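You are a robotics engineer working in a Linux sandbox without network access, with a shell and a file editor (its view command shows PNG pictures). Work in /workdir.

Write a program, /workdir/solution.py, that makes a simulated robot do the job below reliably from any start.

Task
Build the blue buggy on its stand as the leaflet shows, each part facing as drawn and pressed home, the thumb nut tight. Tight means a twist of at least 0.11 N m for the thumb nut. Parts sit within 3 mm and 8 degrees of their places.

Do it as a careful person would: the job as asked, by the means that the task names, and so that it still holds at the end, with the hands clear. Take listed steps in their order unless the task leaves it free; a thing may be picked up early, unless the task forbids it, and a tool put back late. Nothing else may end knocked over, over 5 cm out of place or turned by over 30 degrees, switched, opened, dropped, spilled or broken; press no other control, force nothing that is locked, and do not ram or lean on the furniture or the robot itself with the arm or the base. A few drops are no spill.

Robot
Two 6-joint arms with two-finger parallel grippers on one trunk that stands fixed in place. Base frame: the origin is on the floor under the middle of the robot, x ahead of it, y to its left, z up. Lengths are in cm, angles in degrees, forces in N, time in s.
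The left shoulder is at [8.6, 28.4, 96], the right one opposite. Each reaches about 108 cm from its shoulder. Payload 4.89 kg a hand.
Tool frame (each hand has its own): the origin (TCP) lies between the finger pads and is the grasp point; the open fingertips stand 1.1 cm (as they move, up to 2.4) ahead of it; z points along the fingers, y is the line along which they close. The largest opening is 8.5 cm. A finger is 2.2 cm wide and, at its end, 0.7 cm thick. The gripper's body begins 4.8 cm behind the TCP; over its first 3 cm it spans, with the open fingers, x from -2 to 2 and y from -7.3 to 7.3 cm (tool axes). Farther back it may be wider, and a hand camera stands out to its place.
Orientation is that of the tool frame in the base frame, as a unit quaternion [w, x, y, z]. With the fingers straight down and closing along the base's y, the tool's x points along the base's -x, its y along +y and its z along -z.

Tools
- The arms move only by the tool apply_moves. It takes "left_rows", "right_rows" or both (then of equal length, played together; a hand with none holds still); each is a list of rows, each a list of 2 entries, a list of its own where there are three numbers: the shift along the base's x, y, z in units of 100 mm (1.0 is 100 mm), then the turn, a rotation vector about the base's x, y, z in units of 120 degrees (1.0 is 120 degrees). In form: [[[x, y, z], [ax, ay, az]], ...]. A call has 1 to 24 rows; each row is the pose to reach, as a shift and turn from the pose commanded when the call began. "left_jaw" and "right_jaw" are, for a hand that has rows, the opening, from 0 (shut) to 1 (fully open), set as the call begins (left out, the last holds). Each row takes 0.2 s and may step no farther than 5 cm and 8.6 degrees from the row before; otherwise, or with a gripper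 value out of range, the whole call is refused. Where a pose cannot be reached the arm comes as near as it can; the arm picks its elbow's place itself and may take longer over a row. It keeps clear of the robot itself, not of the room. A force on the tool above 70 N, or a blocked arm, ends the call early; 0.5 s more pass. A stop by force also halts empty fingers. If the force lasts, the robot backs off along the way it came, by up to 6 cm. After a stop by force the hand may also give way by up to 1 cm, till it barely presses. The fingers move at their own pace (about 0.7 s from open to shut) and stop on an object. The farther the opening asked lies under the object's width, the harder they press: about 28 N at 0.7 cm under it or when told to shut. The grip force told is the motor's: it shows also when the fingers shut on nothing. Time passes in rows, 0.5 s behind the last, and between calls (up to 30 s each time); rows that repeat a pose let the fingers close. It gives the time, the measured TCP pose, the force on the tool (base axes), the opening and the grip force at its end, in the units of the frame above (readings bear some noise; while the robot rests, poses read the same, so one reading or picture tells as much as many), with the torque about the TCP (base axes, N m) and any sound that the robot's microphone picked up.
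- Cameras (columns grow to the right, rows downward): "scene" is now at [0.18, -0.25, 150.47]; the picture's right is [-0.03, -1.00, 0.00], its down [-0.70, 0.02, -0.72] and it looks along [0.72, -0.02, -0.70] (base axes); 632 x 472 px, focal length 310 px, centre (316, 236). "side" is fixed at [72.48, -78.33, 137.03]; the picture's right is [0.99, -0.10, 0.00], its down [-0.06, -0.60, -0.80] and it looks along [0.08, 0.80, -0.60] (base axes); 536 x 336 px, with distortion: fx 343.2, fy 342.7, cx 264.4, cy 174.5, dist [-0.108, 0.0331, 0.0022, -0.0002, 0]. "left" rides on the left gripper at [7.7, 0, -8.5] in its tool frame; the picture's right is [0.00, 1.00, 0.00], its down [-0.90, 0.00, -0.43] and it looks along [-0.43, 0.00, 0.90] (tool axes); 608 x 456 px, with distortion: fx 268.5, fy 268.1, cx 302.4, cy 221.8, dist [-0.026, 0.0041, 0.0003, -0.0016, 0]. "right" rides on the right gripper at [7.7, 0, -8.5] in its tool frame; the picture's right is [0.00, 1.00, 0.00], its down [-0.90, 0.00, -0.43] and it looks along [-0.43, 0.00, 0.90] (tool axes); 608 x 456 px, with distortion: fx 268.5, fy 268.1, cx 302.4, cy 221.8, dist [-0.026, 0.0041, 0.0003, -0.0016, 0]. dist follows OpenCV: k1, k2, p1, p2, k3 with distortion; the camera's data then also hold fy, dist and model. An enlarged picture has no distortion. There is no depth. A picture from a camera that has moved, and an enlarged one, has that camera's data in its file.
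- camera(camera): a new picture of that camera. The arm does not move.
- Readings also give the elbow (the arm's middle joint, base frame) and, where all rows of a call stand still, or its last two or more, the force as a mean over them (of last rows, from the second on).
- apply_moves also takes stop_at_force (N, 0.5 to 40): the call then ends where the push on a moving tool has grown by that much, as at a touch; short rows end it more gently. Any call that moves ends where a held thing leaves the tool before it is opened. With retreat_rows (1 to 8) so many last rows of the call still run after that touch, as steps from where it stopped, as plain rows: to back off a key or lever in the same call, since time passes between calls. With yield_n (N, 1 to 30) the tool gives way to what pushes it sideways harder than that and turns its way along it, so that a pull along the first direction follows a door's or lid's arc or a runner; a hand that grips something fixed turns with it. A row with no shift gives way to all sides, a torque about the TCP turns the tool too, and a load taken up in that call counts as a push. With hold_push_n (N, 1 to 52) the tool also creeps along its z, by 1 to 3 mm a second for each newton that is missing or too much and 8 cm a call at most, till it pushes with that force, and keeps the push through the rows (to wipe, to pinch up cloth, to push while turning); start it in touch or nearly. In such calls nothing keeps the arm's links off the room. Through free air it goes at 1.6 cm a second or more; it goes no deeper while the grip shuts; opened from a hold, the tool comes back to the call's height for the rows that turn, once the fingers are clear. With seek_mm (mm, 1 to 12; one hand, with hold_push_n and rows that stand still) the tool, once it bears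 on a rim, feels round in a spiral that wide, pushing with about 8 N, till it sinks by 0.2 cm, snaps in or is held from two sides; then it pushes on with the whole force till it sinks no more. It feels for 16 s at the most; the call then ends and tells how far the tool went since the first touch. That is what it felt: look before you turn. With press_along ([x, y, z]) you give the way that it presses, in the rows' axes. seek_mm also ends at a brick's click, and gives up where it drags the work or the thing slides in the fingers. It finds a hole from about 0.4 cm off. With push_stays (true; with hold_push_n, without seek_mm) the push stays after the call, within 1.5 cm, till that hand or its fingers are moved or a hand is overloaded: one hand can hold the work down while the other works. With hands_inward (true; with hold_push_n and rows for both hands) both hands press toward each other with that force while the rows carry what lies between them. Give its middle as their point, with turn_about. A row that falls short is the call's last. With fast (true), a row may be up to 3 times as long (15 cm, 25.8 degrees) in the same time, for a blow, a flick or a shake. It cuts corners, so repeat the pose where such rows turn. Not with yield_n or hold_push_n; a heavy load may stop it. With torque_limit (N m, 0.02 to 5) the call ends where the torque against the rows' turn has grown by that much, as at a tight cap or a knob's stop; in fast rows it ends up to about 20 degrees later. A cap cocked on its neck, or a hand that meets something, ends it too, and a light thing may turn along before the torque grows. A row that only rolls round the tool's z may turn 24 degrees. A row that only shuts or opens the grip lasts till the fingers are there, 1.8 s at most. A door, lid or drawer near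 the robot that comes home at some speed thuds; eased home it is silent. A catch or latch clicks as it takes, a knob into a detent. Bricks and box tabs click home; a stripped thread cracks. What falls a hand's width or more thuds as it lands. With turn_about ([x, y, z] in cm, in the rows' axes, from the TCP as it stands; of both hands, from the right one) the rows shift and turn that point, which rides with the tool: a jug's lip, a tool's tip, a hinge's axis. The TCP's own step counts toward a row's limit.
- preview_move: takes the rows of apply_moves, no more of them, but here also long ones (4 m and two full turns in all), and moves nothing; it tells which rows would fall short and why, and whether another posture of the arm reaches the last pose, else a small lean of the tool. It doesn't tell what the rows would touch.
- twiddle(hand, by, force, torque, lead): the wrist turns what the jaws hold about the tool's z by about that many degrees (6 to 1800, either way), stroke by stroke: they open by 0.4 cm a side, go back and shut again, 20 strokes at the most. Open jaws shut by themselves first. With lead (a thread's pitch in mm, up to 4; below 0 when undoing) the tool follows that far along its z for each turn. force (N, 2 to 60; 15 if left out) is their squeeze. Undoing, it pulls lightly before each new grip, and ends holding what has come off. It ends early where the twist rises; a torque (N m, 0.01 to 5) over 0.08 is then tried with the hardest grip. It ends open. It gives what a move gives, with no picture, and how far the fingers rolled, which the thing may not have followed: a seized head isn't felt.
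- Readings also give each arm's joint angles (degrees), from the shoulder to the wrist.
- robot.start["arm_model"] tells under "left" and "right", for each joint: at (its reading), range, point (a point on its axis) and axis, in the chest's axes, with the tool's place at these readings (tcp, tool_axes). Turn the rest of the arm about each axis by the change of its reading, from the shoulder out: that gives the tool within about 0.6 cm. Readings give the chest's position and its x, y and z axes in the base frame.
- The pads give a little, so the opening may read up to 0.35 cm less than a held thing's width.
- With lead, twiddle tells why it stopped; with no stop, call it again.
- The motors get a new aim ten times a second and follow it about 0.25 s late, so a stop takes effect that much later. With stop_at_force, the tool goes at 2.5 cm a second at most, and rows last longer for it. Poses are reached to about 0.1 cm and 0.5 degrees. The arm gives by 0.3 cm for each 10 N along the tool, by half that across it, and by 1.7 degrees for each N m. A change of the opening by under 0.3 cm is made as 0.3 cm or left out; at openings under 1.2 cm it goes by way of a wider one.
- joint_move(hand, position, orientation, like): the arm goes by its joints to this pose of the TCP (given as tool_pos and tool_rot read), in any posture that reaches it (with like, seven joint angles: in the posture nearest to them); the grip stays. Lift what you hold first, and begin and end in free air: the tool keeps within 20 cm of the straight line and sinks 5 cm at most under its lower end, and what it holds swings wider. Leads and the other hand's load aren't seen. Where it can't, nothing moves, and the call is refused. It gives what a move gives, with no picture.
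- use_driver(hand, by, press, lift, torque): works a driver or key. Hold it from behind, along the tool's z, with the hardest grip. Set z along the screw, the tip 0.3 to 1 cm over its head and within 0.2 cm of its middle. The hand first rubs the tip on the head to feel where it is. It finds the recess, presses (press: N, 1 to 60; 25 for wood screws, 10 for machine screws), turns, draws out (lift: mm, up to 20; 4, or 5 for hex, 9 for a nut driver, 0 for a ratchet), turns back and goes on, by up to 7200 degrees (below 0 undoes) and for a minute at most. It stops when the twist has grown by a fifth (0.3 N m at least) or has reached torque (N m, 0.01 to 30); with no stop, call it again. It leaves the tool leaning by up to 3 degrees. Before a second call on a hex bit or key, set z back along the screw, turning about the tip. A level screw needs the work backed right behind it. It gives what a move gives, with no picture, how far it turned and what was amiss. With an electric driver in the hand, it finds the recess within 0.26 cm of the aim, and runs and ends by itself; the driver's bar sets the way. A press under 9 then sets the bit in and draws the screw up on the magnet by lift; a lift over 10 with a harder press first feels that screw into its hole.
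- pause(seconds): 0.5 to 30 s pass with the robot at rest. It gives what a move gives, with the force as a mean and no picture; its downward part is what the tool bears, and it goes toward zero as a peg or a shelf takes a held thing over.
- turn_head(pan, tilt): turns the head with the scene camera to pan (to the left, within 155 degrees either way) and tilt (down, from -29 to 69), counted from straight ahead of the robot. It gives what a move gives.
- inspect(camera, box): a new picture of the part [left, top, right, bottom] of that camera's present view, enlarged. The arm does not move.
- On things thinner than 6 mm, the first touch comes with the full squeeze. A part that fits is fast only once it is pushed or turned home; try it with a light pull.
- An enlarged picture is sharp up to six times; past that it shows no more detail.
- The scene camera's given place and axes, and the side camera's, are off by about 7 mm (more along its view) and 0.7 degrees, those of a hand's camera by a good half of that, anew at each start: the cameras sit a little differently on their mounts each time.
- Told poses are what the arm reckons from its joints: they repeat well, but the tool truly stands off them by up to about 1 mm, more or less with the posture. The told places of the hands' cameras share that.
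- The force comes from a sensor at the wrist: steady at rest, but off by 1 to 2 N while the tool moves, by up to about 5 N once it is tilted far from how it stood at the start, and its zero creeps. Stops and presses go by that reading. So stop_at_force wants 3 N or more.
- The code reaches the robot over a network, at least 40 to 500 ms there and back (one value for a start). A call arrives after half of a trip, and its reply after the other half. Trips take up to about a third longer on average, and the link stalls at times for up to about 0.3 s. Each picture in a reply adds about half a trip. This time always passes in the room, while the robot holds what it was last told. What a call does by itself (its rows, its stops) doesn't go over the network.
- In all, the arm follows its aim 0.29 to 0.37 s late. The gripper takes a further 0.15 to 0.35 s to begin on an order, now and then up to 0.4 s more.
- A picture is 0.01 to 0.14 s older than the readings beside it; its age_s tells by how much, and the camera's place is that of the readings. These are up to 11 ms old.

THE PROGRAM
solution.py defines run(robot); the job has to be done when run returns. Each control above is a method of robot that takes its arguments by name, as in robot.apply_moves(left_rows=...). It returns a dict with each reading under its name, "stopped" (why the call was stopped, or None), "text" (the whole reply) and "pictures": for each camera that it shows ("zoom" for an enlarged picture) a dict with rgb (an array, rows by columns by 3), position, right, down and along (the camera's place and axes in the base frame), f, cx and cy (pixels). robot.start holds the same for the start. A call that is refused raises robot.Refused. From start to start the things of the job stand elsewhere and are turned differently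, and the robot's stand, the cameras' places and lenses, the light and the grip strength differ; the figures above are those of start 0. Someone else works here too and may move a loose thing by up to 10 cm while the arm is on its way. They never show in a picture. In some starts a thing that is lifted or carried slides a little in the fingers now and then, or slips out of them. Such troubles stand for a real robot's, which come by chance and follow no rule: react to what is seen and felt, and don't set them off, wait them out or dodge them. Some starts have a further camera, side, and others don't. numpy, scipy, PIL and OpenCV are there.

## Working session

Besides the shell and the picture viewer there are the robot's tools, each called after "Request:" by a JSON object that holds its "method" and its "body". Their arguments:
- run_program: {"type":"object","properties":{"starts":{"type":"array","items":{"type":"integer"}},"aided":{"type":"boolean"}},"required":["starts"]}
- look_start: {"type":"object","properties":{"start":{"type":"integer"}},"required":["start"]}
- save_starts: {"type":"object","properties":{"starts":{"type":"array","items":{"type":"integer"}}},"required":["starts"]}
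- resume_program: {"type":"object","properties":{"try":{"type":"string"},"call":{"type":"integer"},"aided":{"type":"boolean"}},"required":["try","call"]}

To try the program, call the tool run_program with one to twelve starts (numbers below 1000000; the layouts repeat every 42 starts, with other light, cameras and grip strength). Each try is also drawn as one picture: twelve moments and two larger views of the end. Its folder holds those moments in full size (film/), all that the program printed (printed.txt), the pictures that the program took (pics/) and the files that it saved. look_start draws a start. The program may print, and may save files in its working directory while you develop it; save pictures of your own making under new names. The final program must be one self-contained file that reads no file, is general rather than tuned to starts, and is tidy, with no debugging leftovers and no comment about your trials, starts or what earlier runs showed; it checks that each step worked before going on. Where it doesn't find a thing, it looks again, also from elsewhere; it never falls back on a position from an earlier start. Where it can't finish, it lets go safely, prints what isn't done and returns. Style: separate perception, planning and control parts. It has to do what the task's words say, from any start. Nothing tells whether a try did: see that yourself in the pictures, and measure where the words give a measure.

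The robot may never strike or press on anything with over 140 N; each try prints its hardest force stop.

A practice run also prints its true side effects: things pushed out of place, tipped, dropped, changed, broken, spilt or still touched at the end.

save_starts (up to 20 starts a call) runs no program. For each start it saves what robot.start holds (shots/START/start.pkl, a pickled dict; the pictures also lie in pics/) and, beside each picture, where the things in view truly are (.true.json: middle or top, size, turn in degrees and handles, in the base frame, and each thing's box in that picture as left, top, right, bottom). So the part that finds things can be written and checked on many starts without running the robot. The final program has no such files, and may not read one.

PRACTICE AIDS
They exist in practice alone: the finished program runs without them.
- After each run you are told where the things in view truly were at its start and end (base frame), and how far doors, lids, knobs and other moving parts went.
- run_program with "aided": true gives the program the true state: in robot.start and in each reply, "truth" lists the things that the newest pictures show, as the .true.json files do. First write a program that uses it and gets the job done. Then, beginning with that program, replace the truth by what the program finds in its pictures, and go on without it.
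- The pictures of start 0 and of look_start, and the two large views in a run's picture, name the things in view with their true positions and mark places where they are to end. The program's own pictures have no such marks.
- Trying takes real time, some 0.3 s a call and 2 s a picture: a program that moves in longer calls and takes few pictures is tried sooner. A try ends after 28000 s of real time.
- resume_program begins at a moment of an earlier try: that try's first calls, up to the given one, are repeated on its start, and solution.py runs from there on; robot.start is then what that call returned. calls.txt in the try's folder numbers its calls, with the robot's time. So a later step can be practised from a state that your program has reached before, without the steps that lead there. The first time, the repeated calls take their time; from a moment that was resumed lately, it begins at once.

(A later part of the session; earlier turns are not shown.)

```bash
cd /workdir && cat src/20_views.py src/22_search.py
```

```text
# ======================================================================================
# Perception
# ======================================================================================

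def told_pose(picture):
    return pose(picture['position'], squared([picture[k] for k in ('right', 'down', 'along')]))


class Camera:
    """A camera's lens, and what is learnt about it: its error on its mount, its colour cast."""

    def __init__(self, picture):
        self.focal, self.centre = picture['f'], np.array([picture['cx'], picture['cy']])
        self.size = np.array(picture['rgb'].shape[1::-1])
        self.error = np.eye(4)
        self.white = None

    def box_around(self, told, point, half):
        """The part of the picture that reaches half a width to either side of a point."""
        local = apply(inverse(told @ self.error), point)
        depth = max(local[2], 1)
        reach = np.minimum(half * self.focal / depth * np.array([1, 0.75]), self.size / 2 - 1)
        middle = np.clip(local[:2] / depth * self.focal + self.centre, reach, self.size - reach)
        return [int(edge) for edge in (*(middle - reach), *(middle + reach))]


class View:
    """An enlarged picture, with the things that may stand between it and what it shows."""

    def __init__(self, picture, camera, blockers=()):
        self.camera, self.blockers = camera, list(blockers)
        self.rgb = np.asarray(picture['rgb'], np.float32)
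        self.focal, self.centre = picture['f'], np.array([picture['cx'], picture['cy']]) - 0.5
        self.told = told_pose(picture)
        self.size = np.array(self.rgb.shape[1::-1])

    @property
    def pose(self):
        return self.told @ self.camera.error

    @property
    def eye(self):
        return self.pose[:3, 3]

    def project(self, points):
        local = apply(inverse(self.pose), points)
        return local[..., :2] / np.maximum(local[..., 2:], 0.1) * self.focal + self.centre

    def on_level(self, pixels, height):
        """Where the rays through some pixels meet a level plane."""
        flat = (np.asarray(pixels, float) - self.centre) / self.focal
        rays = np.concatenate([flat, np.ones_like(flat[..., :1])], -1) @ self.pose[:3, :3].T
        return self.eye + rays * (height - self.eye[2]) / np.minimum(rays[..., 2:], -1e-3)

    def scale(self, point):
        """Pixels to the cm at a point."""
        return self.focal / max((point - self.eye) @ self.pose[:3, 2], 0.1)

    def shows(self, points, others=()):
        """Which points lie in the picture with no blocker or other thing before them."""
        pixels = self.project(points)
        seen = np.all((pixels > 3) & (pixels < self.size - 4), axis=1)
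        for shape, where in [*self.blockers, *others]:
            back = inverse(where)
            local, eye = apply(back, points), apply(back, self.eye)
            near = norm(np.cross(unit(local - eye), shape.middle - eye)) < shape.radius
            near = np.flatnonzero(near & seen)
            if len(near):
                seen[near] = ~shape.hides(local[near], eye)
        return seen

    def sample(self, pixels, image=None):
        pixels = pixels.astype(np.float32)
        return cv2.remap(self.rgb if image is None else image, pixels[..., 0], pixels[..., 1],
                         cv2.INTER_LINEAR, borderMode=cv2.BORDER_REPLICATE)


@dataclass
class EdgeHits:
    """Model edges in one view, and the steps in colour found on either side of them."""
    index: np.ndarray
    normals: np.ndarray
    levers: np.ndarray
    weights: np.ndarray
    offsets: np.ndarray
    strengths: np.ndarray
    pixel: float

    def match(self, twist, spread):
        """Each edge's likeliest offset after the twist, and how far to trust it."""
        moved = self.levers @ twist
        spread = max(spread, 0.8 * self.pixel)
        odds = self.strengths * np.exp(-0.5 * ((self.offsets - moved[:, None]) / spread) ** 2)
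        best = odds.argmax(1)[:, None]
        odds, offsets = (np.take_along_axis(v, best, 1)[:, 0] for v in (odds, self.offsets))
        return offsets, self.weights * odds


def find_edges(view, shape, where, reach, others=(), most=400):
    """Looks for steps in colour within reach of the shape's edges."""
    index, points, normals, weights = shape.contour(apply(inverse(where), view.eye), most)
    points, normals = apply(where, points), normals @ where[:3, :3].T
    seen = view.shows(points, others) & view.shows(points + 0.06 * normals, others)
    index, points, normals, weights = index[seen], points[seen], normals[seen], weights[seen]
    levers = np.c_[normals, np.cross(points - where[:3, 3], normals)]
    pixel = 1 / view.scale(apply(where, shape.middle))
    if not len(points):
        return EdgeHits(index, normals, levers, weights, np.zeros((0, 1)), np.zeros((0, 1)), pixel)
    step = max(0.75 * pixel, reach / 22)
    offsets = np.arange(-int(reach / step) - 4, int(reach / step) + 5) * step
    at = view.project(points)
    across = (view.project(points + 0.01 * normals) - at) / 0.01
    along = unit(across) @ [[0, 1], [-1, 0]] * 1.5
    lines = at[:, None] + offsets[None, :, None] * across[:, None]
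    colours = sum(view.sample(lines + k * along[:, None]) for k in (-1, 0, 1)) / 3
    fine = ndimage.gaussian_filter1d(colours, 1.1, axis=1, order=1, mode='nearest')
    level = ndimage.gaussian_filter1d(colours.mean(2), 3, axis=1, mode='nearest')
    slope = norm(fine)
    left, middle, right = slope[:, :-2], slope[:, 1:-1], slope[:, 2:]
    peak = (middle > left) & (middle >= right)
    between = 0.5 * (left - right) / np.minimum(left - 2 * middle + right, -1e-6)
    contrast = np.maximum(middle - 1.2, 0) / (level[:, 1:-1] + 40)
    strengths = np.where(peak, contrast / (contrast + 0.025), 0)
    top = np.argsort(-strengths, axis=1)[:, :6]
    places = np.take_along_axis(offsets[1:-1] + step * np.clip(between, -1, 1), top, 1)
    return EdgeHits(index, normals, levers, weights, places,
                    np.take_along_axis(strengths, top, 1), pixel)


@dataclass
class Fit:
    """A pose found in pictures, how well it fits, and how sharply they fix it."""
    pose: np.ndarray
    edges: float
    information: np.ndarray
    seen: int
    paint: float = 0.0

    @property
    def score(self):
        return self.edges + self.paint


def belief(where, shift, degrees):
    """A prior: the pose, known to about this shift and this angle."""
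    return where, np.diag([shift ** -2.0] * 3 + [np.radians(degrees) ** -2] * 3)


def refine(views, shape, where, spread=0.2, prior=None, others=(), most=400):
    """Fits the shape's edges to the pictures, starting from a pose about spread off.

    The prior is a pose and the information matrix of a twist away from it.
    """
    loose = np.diag([1.0] * 3 + [shape.radius ** 2] * 3)
    spreads = [s for s in (0.3, 0.18, 0.1) if s <= spread] + [0.055, 0.035]
    for wide in spreads:
        hits = [find_edges(v, shape, where, 2.5 * wide, others, most) for v in views]
        levers = np.concatenate([h.levers for h in hits])
        twist = np.zeros(6)
        for narrow in np.linspace(1, 0.6, 5) * wide:
            offsets, trust = np.concatenate([h.match(twist, narrow) for h in hits], axis=1)
            information = (levers.T * trust) @ levers / 0.15 ** 2
            matrix, vector = information + 4 * loose, levers.T @ (trust * offsets) / 0.15 ** 2
            if prior is not None:
                matrix, vector = matrix + prior[1], vector + prior[1] @ twist_between(where, prior[0])
            twist = np.linalg.solve(matrix, vector)
        where = twisted(where, twist)
    found = sum(h.match(twist, 0.035)[1].sum() for h in hits)
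    return Fit(where, found / max(sum(h.weights.sum() for h in hits), 20), information, len(levers))


def colour_features(rgb):
    """Two chroma coordinates and the log of the brightness, for table-balanced colours."""
    red, green, blue = np.moveaxis(rgb, -1, 0)
    total = red + green + blue + 0.25
    return np.stack([(red - green) / total, (red + green - 2 * blue) / (2 * total),
                     np.log(total / 3.25)], -1)


@lru_cache(None)
def paint_table():
    """For a grid of balanced colours, the chance of each paint."""
    levels = (np.arange(64) + 0.5) / 28
    features = colour_features(np.stack(np.meshgrid(levels, levels, levels, indexing='ij'), -1))
    odds = []
    for name in PAINTS:
        hue, chroma, light, *spreads = PAINT_COLOURS[name]
        local = (features @ turn(Z, hue) - [chroma, 0, light]) / spreads
        odds.append((1 + (local ** 2).sum(-1) / 8) ** -5.5 / np.prod(spreads))
    odds = np.stack(odds, -1).reshape(-1, len(PAINTS))
    return (odds / (odds.sum(1, keepdims=True) + 0.05)).astype(np.float32)


def paint_chances(view, rgb):
    cells = np.minimum(rgb / view.camera.white * 28, 63).astype(int)
    return paint_table()[(cells[..., 0] * 64 + cells[..., 1]) * 64 + cells[..., 2]]


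def learn_white(views):
    """Takes the bare table's colour in some pictures of one camera as its white."""
    colours = np.concatenate([v.rgb[::3, ::3].reshape(-1, 3) for v in views])
    grey = colours[np.ptp(colours, axis=1) < 0.25 * colours.max(1)]
    grey = grey[grey.mean(1) > 0.65 * np.percentile(grey.mean(1), 80)]
    views[0].camera.white = np.median(grey, axis=0)


def paint_weights(paints):
    """Weights of skin samples that give small patches of colour a fair say."""
    weights = (np.bincount(paints, minlength=1)[paints] + 4.0) ** -0.5
    return np.where(paints == PAINTS.index('silver'), 0, weights)


def paint_match(views, shape, where, others=()):
    """How well the colours in the pictures agree with the shape at this pose."""
    total, weight = 0.0, 1.0
    for view in views:
        points, paints = shape.skin(apply(inverse(where), view.eye))
        points = apply(where, points)
        seen = view.shows(points, others)
        if seen.any():
            colours = view.sample(view.project(points[seen])[None])[0]
            weights = paint_weights(paints[seen])
            total += weights @ paint_chances(view, colours)[np.arange(seen.sum()), paints[seen]]
            weight += weights.sum()
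    return total / weight


def judge(views, shape, where, spread=0.2, prior=None, others=(), most=400):
    """Refines a pose, and scores its colours as well."""
    fit = refine(views, shape, where, spread, prior, others, most)
    fit.paint = paint_match(views, shape, fit.pose, others)
    return fit


class Finder:
    """Searches pictures for one shape over many rotations, by sliding point templates."""

    EDGE_POINTS, SKIN_POINTS, HALO_POINTS, BINS = 60, 36, 14, 8
    SIGHTS = sphere_points(320)

    def __init__(self, shape, cell):
        self.shape, self.cell = shape, cell
        self.main_paint = np.bincount(shape.paints[shape.skin_solid]).argmax()
        self.templates = {}

    def _template(self, sight):
        """Edge, skin and halo points as seen along one sight line, with normals and paints."""
        if sight not in self.templates:
            shape, chance = self.shape, np.random.default_rng(sight)
            eye = shape.middle + self.SIGHTS[sight] * max(30, 4 * shape.radius)
            _, edges, normals, weights = shape.contour(eye, 300)
            halo = edges + 2 * self.cell * normals
            halo = halo[~shape.hides(2 * halo - eye, eye)]
            skin, paints = shape.skin(eye)
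            picks = [chance.choice(len(w), n, len(w) < 2 * n, w / w.sum()) for w, n in (
                (weights ** 2, self.EDGE_POINTS), (paint_weights(paints) + 1e-6, self.SKIN_POINTS),
                (np.ones(len(halo)), self.HALO_POINTS))]
            points = np.concatenate([edges[picks[0]], skin[picks[1]], halo[picks[2]]])
            self.templates[sight] = points - shape.middle, normals[picks[0]], paints[picks[1]]
        return self.templates[sight]

    def _responses(self, view, centre, axes, half):
        """Maps of edge direction and of paint, on a grid square to the line of sight."""
        fine = int(np.clip(self.cell * view.scale(centre) / 1.5, 1, 4))
        size = 2 * half + 1
        ticks = ((np.arange(size * fine) + 0.5) / fine - size / 2) * self.cell
        grid = centre + ticks[None, :, None] * axes[0] + ticks[:, None, None] * axes[1]
        blur = max(0.7, 0.4 * self.cell * view.scale(centre) / fine)
        rgb = view.sample(view.project(grid), cv2.GaussianBlur(view.rgb, (0, 0), blur))
        level = cv2.blur(rgb.mean(2), (5, 5)) + 40
        dx, dy = (cv2.Sobel(rgb, cv2.CV_32F, *d) / 8 for d in ((1, 0), (0, 1)))
        xx, yy, xy = ((p * q).sum(2) for p, q in ((dx, dx), (dy, dy), (dx, dy)))
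        contrast = np.maximum(np.sqrt(xx + yy) - 1.2, 0) / level
        strength, direction = contrast / (contrast + 0.04), 0.5 * np.arctan2(2 * xy, xx - yy)
        maps = [strength * np.cos(direction - k * np.pi / self.BINS) ** 8 for k in range(self.BINS)]
        chances = paint_chances(view, rgb)
        maps += [*np.moveaxis(chances, -1, 0), 1 - chances[..., self.main_paint]]
        maps = np.array(maps).reshape(-1, size, fine, size, fine)
        maps = np.concatenate([maps[:self.BINS].max((2, 4)), maps[self.BINS:].mean((2, 4))])
        return (100 * maps + 150 * ndimage.maximum_filter(maps, (1, 3, 3))).astype(np.uint8)

    def _slide(self, view, centre, rotations, shifts):
        """The score of each rotation at each shift across the line of sight."""
        toward, distance = unit(view.eye - centre), norm(view.eye - centre)
        across = unit(np.cross(toward, view.pose[:3, 1]))
        axes = np.array([across, np.cross(toward, across), toward])
        reach = int(1.15 * self.shape.radius / self.cell) + 4
        windows = sliding_window_view(self._responses(view, centre, axes, reach + shifts),
                                      (2 * shifts + 1,) * 2, axis=(1, 2))
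        sights, which = np.unique((toward @ rotations @ self.SIGHTS.T).argmax(1), return_inverse=True)
        points, normals, paints = (np.array(t)[which] for t in zip(*map(self._template, sights)))
        onto = (axes @ rotations).transpose(0, 2, 1)
        points, normals = points @ onto, normals @ onto
        cells = np.rint(points[..., :2] / (1 - points[..., 2:] / distance) / self.cell).astype(int)
        cells = np.clip(cells + reach, 0, 2 * reach)
        bins = np.rint(np.arctan2(normals[..., 1], normals[..., 0]) / np.pi * self.BINS).astype(int)
        halo = np.full((len(rotations), self.HALO_POINTS), self.BINS + len(PAINTS))
        channels = np.concatenate([bins % self.BINS, self.BINS + paints, halo], axis=1)
        scores = np.zeros((len(rotations), 2 * shifts + 1, 2 * shifts + 1), np.uint16)
        for k in range(channels.shape[1]):
            scores += windows[channels[:, k], cells[:, k, 1], cells[:, k, 0]]
        return scores, axes

    def guesses(self, views, centre, reach, rotations, places, count):
        """The best distinct poses; places gives, for a rotation, where the middle may lie."""
        shifts = int((reach + 0.5) / self.cell) + 1
        slid = [self._slide(view, centre, rotations, shifts) for view in views]
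        found = []
        for k in np.argsort(-sum(s.max((1, 2)).astype(int) for s, _ in slid))[:400]:
            middles = places(rotations[k])
            total = np.zeros(len(middles))
            for view, (scores, axes) in zip(views, slid):
                local = (middles - centre) @ axes.T
                cells = local[:, :2] / (1 - local[:, 2:] / norm(view.eye - centre)) / self.cell
                cells = np.rint(cells).astype(int) + shifts
                inside = np.all((cells >= 0) & (cells <= 2 * shifts), axis=1)
                total[inside] += scores[k, cells[inside, 1], cells[inside, 0]]
            origin = middles[total.argmax()] - rotations[k] @ self.shape.middle
            found.append((total.max(), pose(origin, rotations[k])))
        chosen = []
        for _, where in sorted(found, key=lambda f: -f[0]):
            if all(np.sum(where[:3, :3] * c[:3, :3]) < 2.88 or
                   norm(where[:3, 3] - c[:3, 3]) > 4 * self.cell for c in chosen):
                chosen.append(where)
                if len(chosen) == count:
                    break
        return chosen

    def best(self, views, guesses, others=()):
        fits = [judge(views, self.shape, where, 2 * self.cell, None, others, 160)
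                for where in guesses]
        fits = sorted(fits, key=lambda fit: -fit.score)[:3]
        return max((judge(views, self.shape, fit.pose, 0.2, None, others) for fit in fits),
                   key=lambda fit: fit.score)

    def lying(self, views, centre, reach, rotations, floors, count=14, others=()):
        """The best fit with the middle over a place near centre and the foot on one of the floors."""
        ticks = np.arange(-reach, reach + 1e-6, self.cell)
        feet = grid(ticks + centre[0], ticks + centre[1], floors)
        outline = self.shape.outline - self.shape.middle
        return self.best(views, self.guesses(views, centre, reach, rotations,
                                             lambda rot: feet - Z * (outline @ rot[2]).min(),
                                             count), others)

    def pinched(self, view, tool, expected):
        """The best fit of a thing that may have slid and turned between the pads."""
        centre, ticks = apply(expected, self.shape.middle), np.arange(-1.6, 1.61, self.cell)
        middles = centre + grid(ticks, [0], ticks) @ tool[:3, :3].T
        rotations = turn(tool[:3, 1], np.arange(-90, 91, 5)) @ expected[:3, :3]
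        return self.best([view], self.guesses([view], centre, 1.6, rotations, lambda _: middles, 8))


def spins(ups, step):
    """The rotations that turn one of these directions of a part upward, at every heading."""
    return np.concatenate([turn(Z, np.arange(0, 360, step)) @ shortest_turn(up, Z) for up in ups])


@lru_cache(None)
def finder(shape):
    return Finder(shape, 0.2 if shape.radius < 8 else 0.4)


@lru_cache(None)
def any_rotation():
    return np.concatenate([spins(sphere_points(90), 15), spins([X, -X, Y, -Y, Z, -Z], 10)])
```

```bash
cd /workdir && cat src/24_world.py src/30_kinematics.py; cat dev/env.py dev/sheet.py; cat solution.py
```

```text
@dataclass(eq=False)
class Thing:
    """Something on the table, and its pose if that is known."""
    shape: Shape
    pose: np.ndarray = None
    slot: Slot = None
    fitted: bool = False

    @property
    def kind(self):
        return self.slot.kind

    @property
    def middle(self):
        return apply(self.pose, self.shape.middle)


class World:
    """What is believed about the table and the things on it."""

    USUAL_TABLE_HEIGHT = 74.0

    def __init__(self):
        self.chassis, self.stand = Thing(CHASSIS), Thing(STAND)
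        self.cards = {side: Thing(shape) for side, shape in CARDS.items()}
        self.parts = [Thing(slot.kind.shape, slot=slot) for slot in SLOTS]
        self.level = self.USUAL_TABLE_HEIGHT
        self.edge = None
        self.bare_places = np.zeros((0, 2))

    def things(self, *but):
        """The shapes and poses of all that has been found."""
        return [(thing.shape, thing.pose)
                for thing in (self.chassis, self.stand, *self.cards.values(), *self.parts)
                if thing.pose is not None and thing not in but]

    def goal(self, part):
        return self.chassis.pose @ part.slot.place

    def way_in(self, part):
        return self.chassis.pose[:3, :3] @ part.slot.way

    def set_up(self, chassis):
        """Takes the chassis, level on its stand, as the measure of the table's height."""
        self.chassis.pose = self.stand.pose = chassis
        self.level = chassis[2, 3] - STAND_HEIGHT

    def move_chassis(self, where):
        change = where @ inverse(self.chassis.pose)
        for thing in (self.chassis, *(part for part in self.parts if part.fitted)):
            thing.pose = change @ thing.pose

    def floor_under(self, point):
        """The height of the table, card or chassis plate at a place."""
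        if np.all(abs(apply(inverse(self.chassis.pose), point)[:2]) < (10, 5)):
            return self.level + STAND_HEIGHT
        on_card = any(np.all(abs(apply(inverse(card.pose), point)[:2]) < (11.5, 10))
                      for card in self.cards.values() if card.pose is not None)
        return self.level + CARD_THICKNESS * on_card

    def within_work_area(self, points):
        across = points[..., :2] - self.chassis.pose[:2, 3]
        return (points[..., 0] > self.edge) & (across[..., 0] < 30) & (abs(across[..., 1]) < 56)


def blobs(strength, width, count):
    """The pixels where a map, blurred to this width, peaks highest."""
    smooth = cv2.GaussianBlur(strength, (0, 0), width)
    peaks = np.argwhere((smooth == ndimage.maximum_filter(smooth, int(3 * width))) & (smooth > 0.04))
    return peaks[np.argsort(-smooth[tuple(peaks.T)])[:count], ::-1]


def unexplained(view, paint, things):
    """The chance of a paint at each pixel, save where known things show that paint."""
    chance = paint_chances(view, cv2.GaussianBlur(view.rgb, (0, 0), 0.8))[..., PAINTS.index(paint)]
    chance = np.ascontiguousarray(chance)
    for shape, where in [*things, *view.blockers]:
        for solid in shape.solids:
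            if paint == solid.paint or paint == 'white' and solid.paint == 'silver':
                corners = apply(where, solid.corners)
                hull = cv2.convexHull(view.project(corners).clip(-4000, 4000).astype(np.int32))
                border = 2 * (solid.rounding + 0.15) * view.scale(corners.mean(0))
                cv2.fillConvexPoly(chance, hull, 0)
                cv2.polylines(chance, [hull], True, 0, int(np.clip(border, 1, 60)))
    return chance


def spot_chassis(view, level):
    """Places in a wide picture where a blue plate may lie."""
    places = grid(np.arange(45, 115, 1.0), np.arange(-60, 60, 1.0), [level + STAND_HEIGHT])
    pixels = view.project(places).reshape(70, 120, 2)
    blue = paint_chances(view, view.sample(pixels))[..., PAINTS.index('blue')]
    plate = cv2.blur(blue, (9, 17)) - cv2.blur(blue, (21, 31))
    return [places[row * 120 + column] for column, row in blobs(plate, 2, 4)]


def find_chassis(view, near, reach):
    rotations = turn(Z, np.arange(-12, 13, 2))
    return finder(CHASSIS).lying([view], near + Z * CHASSIS.middle[2], reach, rotations,
                                 [near[2] - 0.3], 3, [])


def calibrate(sightings, chassis):
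    """Solves for the cameras' errors and the chassis' pose, from its fits in many views."""
    cameras = list({view.camera: None for view, _ in sightings})
    floor = np.diag([0.03 ** 2] * 3 + [0.002 ** 2] * 3)
    rows = [(view, inverse(view.pose) @ fit.pose, np.linalg.inv(np.linalg.cholesky(
        np.linalg.inv(fit.information + 1e-3 * np.eye(6)) + floor))) for view, fit in sightings]

    def misfits(twists):
        where, *errors = twists.reshape(-1, 6)
        out = [(errors / np.array([0.5] * 3 + [0.009] * 3)).ravel()]
        for view, local, weight in rows:
            seen = view.told @ twisted(np.eye(4), errors[cameras.index(view.camera)]) @ local
            out.append(weight @ twist_between(twisted(chassis, where), seen))
        return np.concatenate(out)

    solved = least_squares(misfits, np.zeros(6 + 6 * len(cameras)), loss='soft_l1', f_scale=2)
    where, *errors = solved.x.reshape(-1, 6)
    for camera, error in zip(cameras, errors):
        camera.error = twisted(np.eye(4), error)
    return twisted(chassis, where)


def find_table_edge(views, world):
    """The x of the table's front edge: the first line across the pictures before the cards."""
    x, y = world.chassis.pose[:2, 3]
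    xs, ys = np.arange(x - 13, x - 30, -0.1), np.arange(y - 44, y + 44, 0.5)
    places, steps = grid(ys, xs, [world.level])[:, [1, 0, 2]], []
    for view in views:
        seen = view.shows(places).reshape(len(ys), -1).all(1)
        colours = view.sample(view.project(places).reshape(len(ys), -1, 2))[seen]
        steps.append(ndimage.gaussian_filter1d(np.log(colours + 10), 1.5, axis=1, order=1))
    strength = norm(np.median(np.concatenate(steps), axis=0))
    return xs[np.argmax(strength > 0.6 * strength.max())] - 0.1


def find_bare_places(views, world):
    """Places near the front edge around which the pictures show nothing but table."""
    xs, ys = world.edge + np.arange(0.6, 22, 0.25), world.chassis.pose[1, 3] + np.arange(-50, 50, 0.25)
    places, bare = grid(xs, ys, [world.level]), np.zeros((len(xs), len(ys)), bool)
    for view in views:
        colours = view.sample(view.project(places).reshape(*bare.shape, 2))
        features = colour_features(cv2.blur(colours, (3, 3)) / view.camera.white)
        plain = (norm(features[..., :2]) < 0.05) & (features[..., 2] > -0.7)
        bare |= plain & view.shows(places).reshape(bare.shape)
    roomy = ndimage.distance_transform_edt(np.pad(bare, 1))[1:-1, 1:-1] * 0.25 > 3
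    return places.reshape(*bare.shape, 3)[::4, ::4, :2][roomy[::4, ::4]]


def find_card(view, side, world):
    """The best fit of the parts card that lies to one side of the chassis."""
    shape, near = CARDS[side], world.chassis.pose[:3, 3] + SIDES[side] * 21 * Y
    others = world.things(world.cards[side], *world.parts)
    return finder(shape).lying([view], np.r_[near[:2], world.level + shape.middle[2]], 9,
                               turn(Z, np.arange(-24, 25, 2)), [world.level], 3, others)


def find_loose(views, part, world, count=4):
    """Fits of a part at the places where its key paint shows and no known thing explains it."""
    others, shape, fits = world.things(part), part.shape, []
    rotations = np.concatenate([any_rotation()[::2], spins(part.kind.rests, 10)])
    for view in views:
        scale = view.scale(view.on_level(view.size / 2, world.level))
        chance = unexplained(view, part.kind.key_paint, others)
        pixels = grid(*map(np.arange, chance.shape))[:, ::-1]
        chance *= world.within_work_area(view.on_level(pixels, world.level + 1)).reshape(chance.shape)
        labels, _ = ndimage.label(chance > 0.5)
        vast = np.bincount(labels.ravel()) > 12 * (shape.radius * scale) ** 2
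        chance[ndimage.binary_dilation(vast[labels] & (labels > 0), iterations=4)] = 0
        for pixel in blobs(chance, 0.3 * shape.radius * scale, count):
            floor = world.floor_under(view.on_level(pixel, world.level + STAND_HEIGHT + 1))
            if floor < world.level + STAND_HEIGHT:
                floor = world.floor_under(view.on_level(pixel, world.level + 1))
            centre = view.on_level(pixel, floor + 1)
            fits.append(finder(shape).lying([view], centre, 0.6 + 0.4 * shape.radius, rotations,
                                            [floor], 6, others))
    fits = [fit for fit in fits if not overlaps(shape, fit.pose, others)]
    return sorted(fits, key=lambda fit: -fit.score)


def overlaps(shape, where, things):
    """Whether a good share of the shape would lie inside other things."""
    points = apply(where, 0.7 * shape.skin_points[:60] + 0.3 * shape.middle)
    return any((other.depths(apply(inverse(there), points)).max(1) > 0.05).mean() > 0.3
               for other, there in things
               if norm(apply(there, other.middle) - where[:3, 3]) < other.radius + shape.radius)


def find_near(views, part, world, reach=1.6):
    """The best fit of a part, in any posture, near where it's believed to be."""
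    others, middle = world.things(part), part.middle
    floors = sorted({world.floor_under(middle + 2 * shift) + rise
                     for shift in (X, Y, -X, -Y) for rise in (0, 0.3)})
    fits = [judge(views, part.shape, part.pose, 0.3, None, others),
            finder(part.shape).lying(views, middle, reach, any_rotation(), floors, 14, others)]
    return max(fits, key=lambda fit: fit.score)


# ======================================================================================
# Planning
# ======================================================================================

def cone(axis, a, b, value, sign):
    """The angle about the axis that brings the dot product of a and b to the value."""
    fixed = (a @ axis) * (b @ axis)
    along, across = dot(a, b) - fixed, dot(np.cross(axis, a), b)
    ratio = (value - fixed) / np.hypot(along, across)
    opening = np.arccos(np.where(abs(ratio) <= 1, ratio, np.nan))
    return np.degrees(np.arctan2(across, along) + sign * opening)


class Kinematics:
    """One six-joint arm with three parallel axes, kept in the posture that it starts in."""

    def __init__(self, model, chest):
        joints = np.flatnonzero(norm(np.array(model['axis'])) > 0.5)
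        self.start, self.limits = (np.array(model[k])[joints] for k in ('at', 'range'))
        self.points = apply(chest, np.array(model['point'])[joints])
        self.axes = unit(np.array(model['axis'])[joints]) @ chest[:3, :3].T
        self.tool = chest @ pose(model['tcp'], squared(model['tool_axes']))
        self.wrist = self.points[5] + self.axes[5] * ((self.points[4] - self.points[5]) @ self.axes[5])
        self.posture = min(itertools.product(BOTH, repeat=3), key=lambda signs: np.nan_to_num(
            norm(self.solve(self.tool[None], signs)[0] - self.start), nan=np.inf))

    def forward(self, joints):
        """The tool's poses, and a point on each joint, for rows of joint angles."""
        chain, points = np.eye(4)[None].repeat(len(joints), 0), []
        for point, axis, change in zip(self.points, self.axes, (joints - self.start).T):
            points.append(apply(chain, point[None])[:, 0])
            rot = turn(axis, change)
            chain = chain @ pose(point - rot @ point, rot)
        return chain @ self.tool, np.stack(points, 1)

    def solve(self, tools, posture=None):
        """Joint angles for a stack of tool poses; NaN where a pose is out of reach."""
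        shoulder, flip, elbow = posture or self.posture
        points, axes, hinge = self.points, self.axes, self.axes[1]
        change = tools @ inverse(self.tool)
        wrist = apply(change, self.wrist[None])[:, 0] - points[0]
        pan = cone(axes[0], hinge, wrist, hinge @ (self.wrist - points[0]), shoulder)
        back = turn(axes[0], -pan)
        rest = back @ change[:, :3, :3]
        bend = cone(axes[4], axes[5], hinge, rest @ axes[5] @ hinge, flip)
        roll = swing(axes[5], hinge @ rest, hinge @ turn(axes[4], bend))
        pitch = rest @ turn(axes[5], -roll) @ turn(axes[4], -bend)
        flat = np.eye(3) - np.outer(hinge, hinge)
        span = (rotate(back, wrist) + points[0] - pitch @ (self.wrist - points[3]) - points[1]) @ flat
        upper, fore = (points[2] - points[1]) @ flat, (points[3] - points[2]) @ flat
        fold = cone(axes[2], fore, upper, (dot(span, span) - upper @ upper - fore @ fore) / 2, elbow)
        lift = swing(hinge, upper + turn(axes[2], fold) @ fore, span)
        nod = (swing(hinge, axes[4], pitch @ axes[4]) - lift - fold * (axes[2] @ hinge)) \
            * (axes[3] @ hinge)
        middle = self.limits.mean(1)
        joints = (self.start + np.c_[pan, lift, fold, nod, bend, roll] - middle + 180) % 360
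        joints += middle - 180
        joints[~np.all((joints >= self.limits[:, 0]) & (joints <= self.limits[:, 1]), 1)] = np.nan
        return joints

    def strain(self, joints):
        """A cost that grows toward the arm's limits and its singular postures."""
        spare = np.minimum(joints - self.limits[:, 0], self.limits[:, 1] - joints).min(1)
        spare = np.minimum.reduce([spare - 4, joints[:, 2] - 12, 72 - abs(abs(joints[:, 4]) - 90)])
        return np.where(spare > 0, 2 * np.exp(-np.fmax(spare, 0) / 8), np.inf)


class Relief:
    """The height of everything on the table, grown by several margins."""

    CELL, MARGINS = 0.1, (0.08, 0.2, 0.35, 0.6, 1.2)

    def __init__(self, world, *but):
        self.corner = np.array([world.edge - 12, world.chassis.pose[1, 3] - 64])
        heights = np.full((680, 1280), world.level, np.float32)
        heights[:int(11 / self.CELL)] = 0
        for shape, where in world.things(*but):
            for solid, planes in zip(shape.solids, shape.solid_planes):
                self._raise(heights, apply(where, solid.corners), planes @ inverse(where), solid)
        self.grown = [self._grow(heights, margin / self.CELL) + margin for margin in self.MARGINS]
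        self.roof = self._grow(self.grown[-1][::10, ::10].copy(), 5)

    @staticmethod
    def _grow(heights, cells):
        size = 2 * round(cells) + 1
        return cv2.dilate(heights, cv2.getStructuringElement(cv2.MORPH_ELLIPSE, (size, size)))

    def _raise(self, heights, corners, planes, solid):
        """Draws one convex solid."""
        low, high = (np.clip((end[:2] - self.corner) / self.CELL, 0, heights.shape).astype(int)
                     for end in (corners.min(0) - solid.rounding, corners.max(0) + solid.rounding + 0.1))
        window = heights[low[0]:high[0], low[1]:high[1]]
        centres = self.corner + (grid(*map(np.arange, low, high)) + 0.5) * self.CELL
        slopes = np.where(abs(planes[:, 2]) < 1e-4, 1e-4, planes[:, 2])
        levels = -(centres @ planes[:, :2].T + planes[:, 3] - 0.02) / slopes
        top, bottom = levels[:, slopes > 0].min(1), levels[:, slopes < 0].max(1)
        np.maximum(window, np.where(top >= bottom, top, 0).reshape(window.shape), out=window)

    def _above(self, heights, points, cell):
        cells = ((points[..., :2] - self.corner) / cell).astype(np.int32)
        cells = np.clip(cells, 0, np.array(heights.shape, np.int32) - 1)
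        return np.all(points[..., 2] > heights[cells[..., 0], cells[..., 1]], axis=-1)

    def room(self, poses, points, least=0):
        """For each pose, how many of the margins the points that it carries keep."""
        kept = np.zeros(len(poses), int)
        for start in range(0, len(poses), 300):
            clear = np.arange(start, min(start + 300, len(poses)))
            placed = apply(poses[clear].astype(np.float32), points.astype(np.float32))
            for level in range(least, len(self.grown)):
                above = self._above(self.grown[level], placed, self.CELL)
                clear, placed = clear[above], placed[above]
                kept[clear] = level + 1
        return kept

    def clears(self, points, radius):
        """Whether balls around each set of points stay above everything near them."""
        return self._above(self.roof, points - radius * Z, 10 * self.CELL)


def hull_points(solids, spacing):
    """Points along the solids' edges and over their faces."""
    points = []
    for solid in solids:
        for triangle in solid.corners[ConvexHull(solid.corners).simplices]:
            count = int(norm(triangle - np.roll(triangle, 1, 0)).max() / spacing * 2) + 1
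            shares = grid(*[np.arange(count + 1) / count] * 2)
            shares = shares[shares.sum(1) < 1.001]
            points.append(np.c_[shares, 1 - shares.sum(1)] @ triangle)
    points = np.concatenate([solid.corners for solid in solids] + points)
    first = np.unique(np.rint(points / spacing), axis=0, return_index=True)[1]
    return np.concatenate([solid.corners for solid in solids] + [points[first]])


@lru_cache(256)
def gripper_points(gap, sweep):
    """Points on the fingers, and on the rest of the hand, as it opens from a gap by a sweep."""
    return hull_points(finger_solids(gap, sweep), 0.4), hull_points(hand_solids(gap + sweep), 1.3)
import sys,os,glob,json,time,pickle; sys.path.insert(0,'/workdir/dev')
from sheet import *
for _f in sorted(glob.glob('/workdir/src/*.py')): exec(compile(open(_f).read(),_f,'exec'))
np.set_printoptions(precision=2,suppress=True,linewidth=200)
def overlay(v,items,col=(0,255,0),im=None):
    if im is None: im=gam(v.rgb.astype(np.uint8)).copy()
    for i,(sh,T) in enumerate(items):
        _,pts,_,w=sh.contour(apply(inverse(T),v.eye),1500); pts=apply(T,pts)
        if len(pts)==0: continue
        for (a,b) in v.project(pts[v.shows(pts,items[:i]+items[i+1:])]): cv2.circle(im,(int(a*16+8),int(b*16+8)),8,col,-1,cv2.LINE_AA,4)
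    return im
import sys,pickle,glob,numpy as np,cv2
def load(run): return pickle.load(open(glob.glob(f'/workdir/runs/{run}*/shots.pkl')[0],'rb'))
def sheet(ims,cols=2,out='/workdir/v.png',labels=None):
    H=max(i.shape[0] for i in ims); W=max(i.shape[1] for i in ims)
    rows=(len(ims)+cols-1)//cols; o=np.zeros((rows*H,cols*W,3),np.uint8)
    for k,i in enumerate(ims):
        i=np.ascontiguousarray(i).copy()
        if i.ndim==2: i=np.dstack([i]*3)
        if labels: cv2.putText(i,str(labels[k]),(4,16),0,.55,(255,255,0),1,cv2.LINE_AA)
        o[k//cols*H:k//cols*H+i.shape[0],k%cols*W:k%cols*W+i.shape[1]]=i
    cv2.imwrite(out,o[...,::-1])
def gam(i,g=.7): return (255*(i/255.)**g).astype(np.uint8)
if __name__=='__main__':
    S=load(sys.argv[1])
    if len(sys.argv)==2: print([(i,s['name']) for i,s in enumerate(S)])
    else:
        ids=[int(x) for x in sys.argv[3:]]
        sheet([gam(S[i]['pic']['rgb']) for i in ids],int(sys.argv[2]),labels=[f"{i} {S[i]['name']}" for i in ids])
import numpy as np, pickle
from scipy.spatial.transform import Rotation as Rot
def Rz(a): return Rot.from_euler('z',a,degrees=True).as_matrix()
def Ry(a): return Rot.from_euler('y',a,degrees=True).as_matrix()
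def Rx(a): return Rot.from_euler('x',a,degrees=True).as_matrix()
DOWN=np.diag([-1.,1,-1])
def q2R(q): return Rot.from_quat([q[1],q[2],q[3],q[0]]).as_matrix()
CAMP=np.array([7.7,0,-8.5]); CAMA=np.array([-0.4305,0,0.9026])
class Bot:
    def __init__(s,robot):
        s.r=robot; s.last=robot.start; s.cmd={}; s.shots=[]
        for h in('left','right'): s.sync(h)
    def pose(s,h): return np.array(s.last[h+'_tool_pos']),q2R(s.last[h+'_tool_rot'])
    def sync(s,h): s.cmd[h]=s.pose(h)
    def goto(s,h,p,R=None,jaw=None,step=4.5,ang=8,**kw):
        while True:
            p0,R0=s.cmd[h]
            if R is None: R=R0
            d=np.array(p,float)-p0; rv=Rot.from_matrix(R@R0.T).as_rotvec(degrees=True)
            n=max(1,int(np.ceil(max(np.linalg.norm(d)/step,np.linalg.norm(rv)/ang))))
            m=min(n,24)
            rows=[[list(d*k/n/10),list(rv*k/n/120)] for k in range(1,m+1)]
            a={h+'_rows':rows}
            if jaw is not None: a[h+'_jaw']=jaw
            s.last=s.r.apply_moves(**a,**kw)
            s.cmd[h]=(p0+d*m/n,Rot.from_rotvec(rv*m/n,degrees=True).as_matrix()@R0)
            if s.last['stopped']:
                print('stopped',s.last['stopped']); s.sync(h); return s.last
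            if m==n:
                e=np.linalg.norm(s.pose(h)[0]-s.cmd[h][0])
                if e>0.3: print('short',h,p,e)
                return s.last
    def view(s,h,t,dist,R,name,half=None,jaw=None):
        t=np.array(t,float)
        p=t-R@CAMA*dist-R@CAMP
        s.goto(h,p,R,jaw=jaw)
        return s.snap(h,name,half,dist)
    def snap(s,h,name,half=None,dist=None,c=(302,222)):
        if half is None: r=s.r.camera(camera=h); pic=r['pictures'][h]
        else:
            w=half*268.5/dist if dist else half
            r=s.r.inspect(camera=h,box=[int(c[0]-w),int(c[1]-w*.75),int(c[0]+w),int(c[1]+w*.75)]); pic=r['pictures']['zoom']
        s.shots.append(dict(name=name,hand=h,pic=pic,tool=s.pose(h),truth=r.get('truth'),gap=s.last[h+'_finger_gap']))
        return r
    def save(s): pickle.dump(s.shots,open('shots.pkl','wb'))
def viewR(az,tilt): return Rz(az)@Ry(-tilt)@DOWN
def tour(b,h,K,items):
    for name,t,half,dist,views in items:
        for az,tilt in views:
            R=viewR(az,tilt); p=np.array(t,float)-R@CAMA*dist-R@CAMP
            if p[2]<85: 
                dist2=dist+(85-p[2])/-(R@CAMA)[2]
            else: dist2=dist
            p=np.array(t,float)-R@CAMA*dist2-R@CAMP
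            q=K.ik(p,R)
            if q is None or q[2]<8: print('skip',name,az,tilt); continue
            follow(b,h,K,q)
            b.view(h,t,dist2,R,f'{name}_{az}_{tilt}',half)
def follow(b,h,K,q):
    q0=K.ik(*b.cmd[h]); 
    n=int(np.ceil(max(np.abs(q-q0).sum()/7.5,np.linalg.norm(K.fk(q)[0]-b.cmd[h][0])/4)))
    P=[K.fk(q0+(q-q0)*k/n)[:2] for k in range(1,n+1)]
    for i in range(0,n,20):
        p0,R0=b.cmd[h]
        rows=[[list((p-p0)/10),list(Rot.from_matrix(R@R0.T).as_rotvec(degrees=True)/120)] for p,R in P[i:i+20]]
        b.last=b.r.apply_moves(**{h+'_rows':rows}); b.cmd[h]=P[min(i+19,n-1)]
        if b.last['stopped'] or np.linalg.norm(b.pose(h)[0]-b.cmd[h][0])>.5: print(b.last['text']); b.sync(h); return
def unit(v):
    v=np.asarray(v,float); return v/np.linalg.norm(v)
def axis_rot(axis,deg):
    x,y,z=axis; a=np.radians(deg); c,s=np.cos(a),np.sin(a); t=1-c
    return np.array([[t*x*x+c,t*x*y-s*z,t*x*z+s*y],[t*x*y+s*z,t*y*y+c,t*y*z-s*x],[t*x*z-s*y,t*y*z+s*x,t*z*z+c]])
def swing(axis,a,b):
    a=a-axis*(a@axis); b=b-axis*(b@axis)
    return np.degrees(np.arctan2(axis@np.cross(a,b),a@b))
def cone(axis,a,b,value):
    """angles t with (rot(axis,t) a).b = value"""
    k=(a@axis)*(b@axis); A=a@b-k; B=np.cross(axis,a)@b; r=np.hypot(A,B)
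    if abs(value-k)>r: return []
    m=np.degrees(np.arctan2(B,A)); d=np.degrees(np.arccos((value-k)/r))
    return [m+d,m-d]
class Kin:
    def __init__(s,model,chest):
        k=[0,1,3,4,5,6]
        s.at=np.array(model['at'])[k]; s.range=np.array(model['range'])[k]
        s.P=np.array(model['point'])[k]+chest; s.A=np.array([unit(model['axis'][i]) for i in k])
        s.tcp=np.array(model['tcp'])+chest
        u,_,vt=np.linalg.svd(np.array(model['tool_axes']).T); s.R0=u@vt
        s.W=s.P[5]+s.A[5]*((s.P[4]-s.P[5])@s.A[5])
        s.Wt=s.R0.T@(s.W-s.tcp)
    def fk(s,q):
        R=np.eye(3); t=np.zeros(3); pts=[]
        for P,A,d in zip(s.P,s.A,np.array(q)-s.at):
            pts.append(R@P+t); r=axis_rot(A,d); t=R@(P-r@P)+t; R=R@r
        return R@s.tcp+t,R@s.R0,np.array(pts)
    def ik_all(s,p,R):
        P,A=s.P,s.A; h=A[1]; W=p+R@s.Wt; D=R@s.R0.T; out=[]
        for d0 in cone(A[0],h,W-P[0],h@(s.W-P[0])):
            R0=axis_rot(A[0],d0); E=R0.T@D
            for d4 in cone(A[4],A[5],h,h@E@A[5]):
                R4=axis_rot(A[4],d4)
                d5=swing(A[5],E.T@h,R4.T@h)
                M=E@axis_rot(A[5],-d5)@R4.T
                tot=swing(h,A[4],M@A[4])
                T=R0.T@(W-P[0])+P[0]-M@(s.W-P[3])-P[1]; T=T-h*(T@h)
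                u=P[2]-P[1]; u=u-h*(u@h); v=P[3]-P[2]; v=v-h*(v@h)
                for d2 in cone(A[2],v,u,(T@T-u@u-v@v)/2):
                    d1=swing(h,u+axis_rot(A[2],d2)@v,T)
                    d3=(tot-d1-d2*(A[2]@h))*(A[3]@h)
                    q=s.at+[d0,d1,d2,d3,d4,d5]; mid=s.range.mean(1)
                    q=(q-mid+180)%360-180+mid
                    if np.all(q>=s.range[:,0]) and np.all(q<=s.range[:,1]): out.append(q)
        return out
    def ik(s,p,R):
        for q in s.ik_all(np.array(p,float),R):
            if q[4]>0 and abs(q[0])<100: return q
import time
def run(robot):
    t0=time.time()
    b=Bot(robot); st=robot.start
    K={h:Kin(st['arm_model'][h],np.array(st['chest position'])) for h in('left','right')}
    park={'left':[55,48,106],'right':[55,-48,106]}
    for h in K: follow(b,h,K[h],K[h].ik(park[h],DOWN))
    robot.turn_head(pan=0,tilt=42)
    r=robot.camera(camera='scene'); p=r['pictures']['scene']
    b.shots.append(dict(name='scene',hand='scene',pic=p,truth=r['truth']))
    def px(X):
        d=np.array(X)-p['position']; z=d@p['along']
        return np.array([d@p['right'],d@p['down']])/z*p['f']+[p['cx'],p['cy']],p['f']/z
    T={}
    for t in r['truth']: T.setdefault(t['name'],[]).append(t['centre'])
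    w=np.mean(T['buggy wheel'],0); cx=78.3+5*round((w[0]-86)/5); cy=5*round(w[1]/5)
    for n,X,hw in(('C',[cx,cy,76],22),('L',[cx,cy+22,75],24),('R',[cx,cy-22,75],24)):
        c,k=px(X); w=hw*k
        r=robot.inspect(camera='scene',box=[int(c[0]-w),int(c[1]-.75*w),int(c[0]+w),int(c[1]+.75*w)])
        b.shots.append(dict(name=n,hand='scene',pic=r['pictures']['zoom'],truth=r['truth']))
    for h,s in(('right',1),('left',-1)):
        tour(b,h,K[h],[('ch',[cx-1,cy,79],11,28,[(s*100,15),(s*30,35),(s*10,0),(-s*50,20)])])
        items=[]; flip=0
        for n in T:
            for c in T[n]:
                if (cy-c[1])*s>4 and 'card' not in n and 'chassis' not in n and 'stand' not in n:
                    V=[(s*(20+a),10) for a in (-60,0,60)][::1 if flip else -1]; flip^=1
                    items.append((n.split()[-1],c,6.5 if 'clamp' in n else 5.5,24,V))
        tour(b,h,K[h],items)
        tour(b,h,K[h],[('card',[cx-2,cy-20*s,75],18,36,[(s*60,10),(0,10)])])
        follow(b,h,K[h],K[h].ik(park[h],DOWN))
    b.save(); print('real',time.time()-t0,len(b.shots))
```

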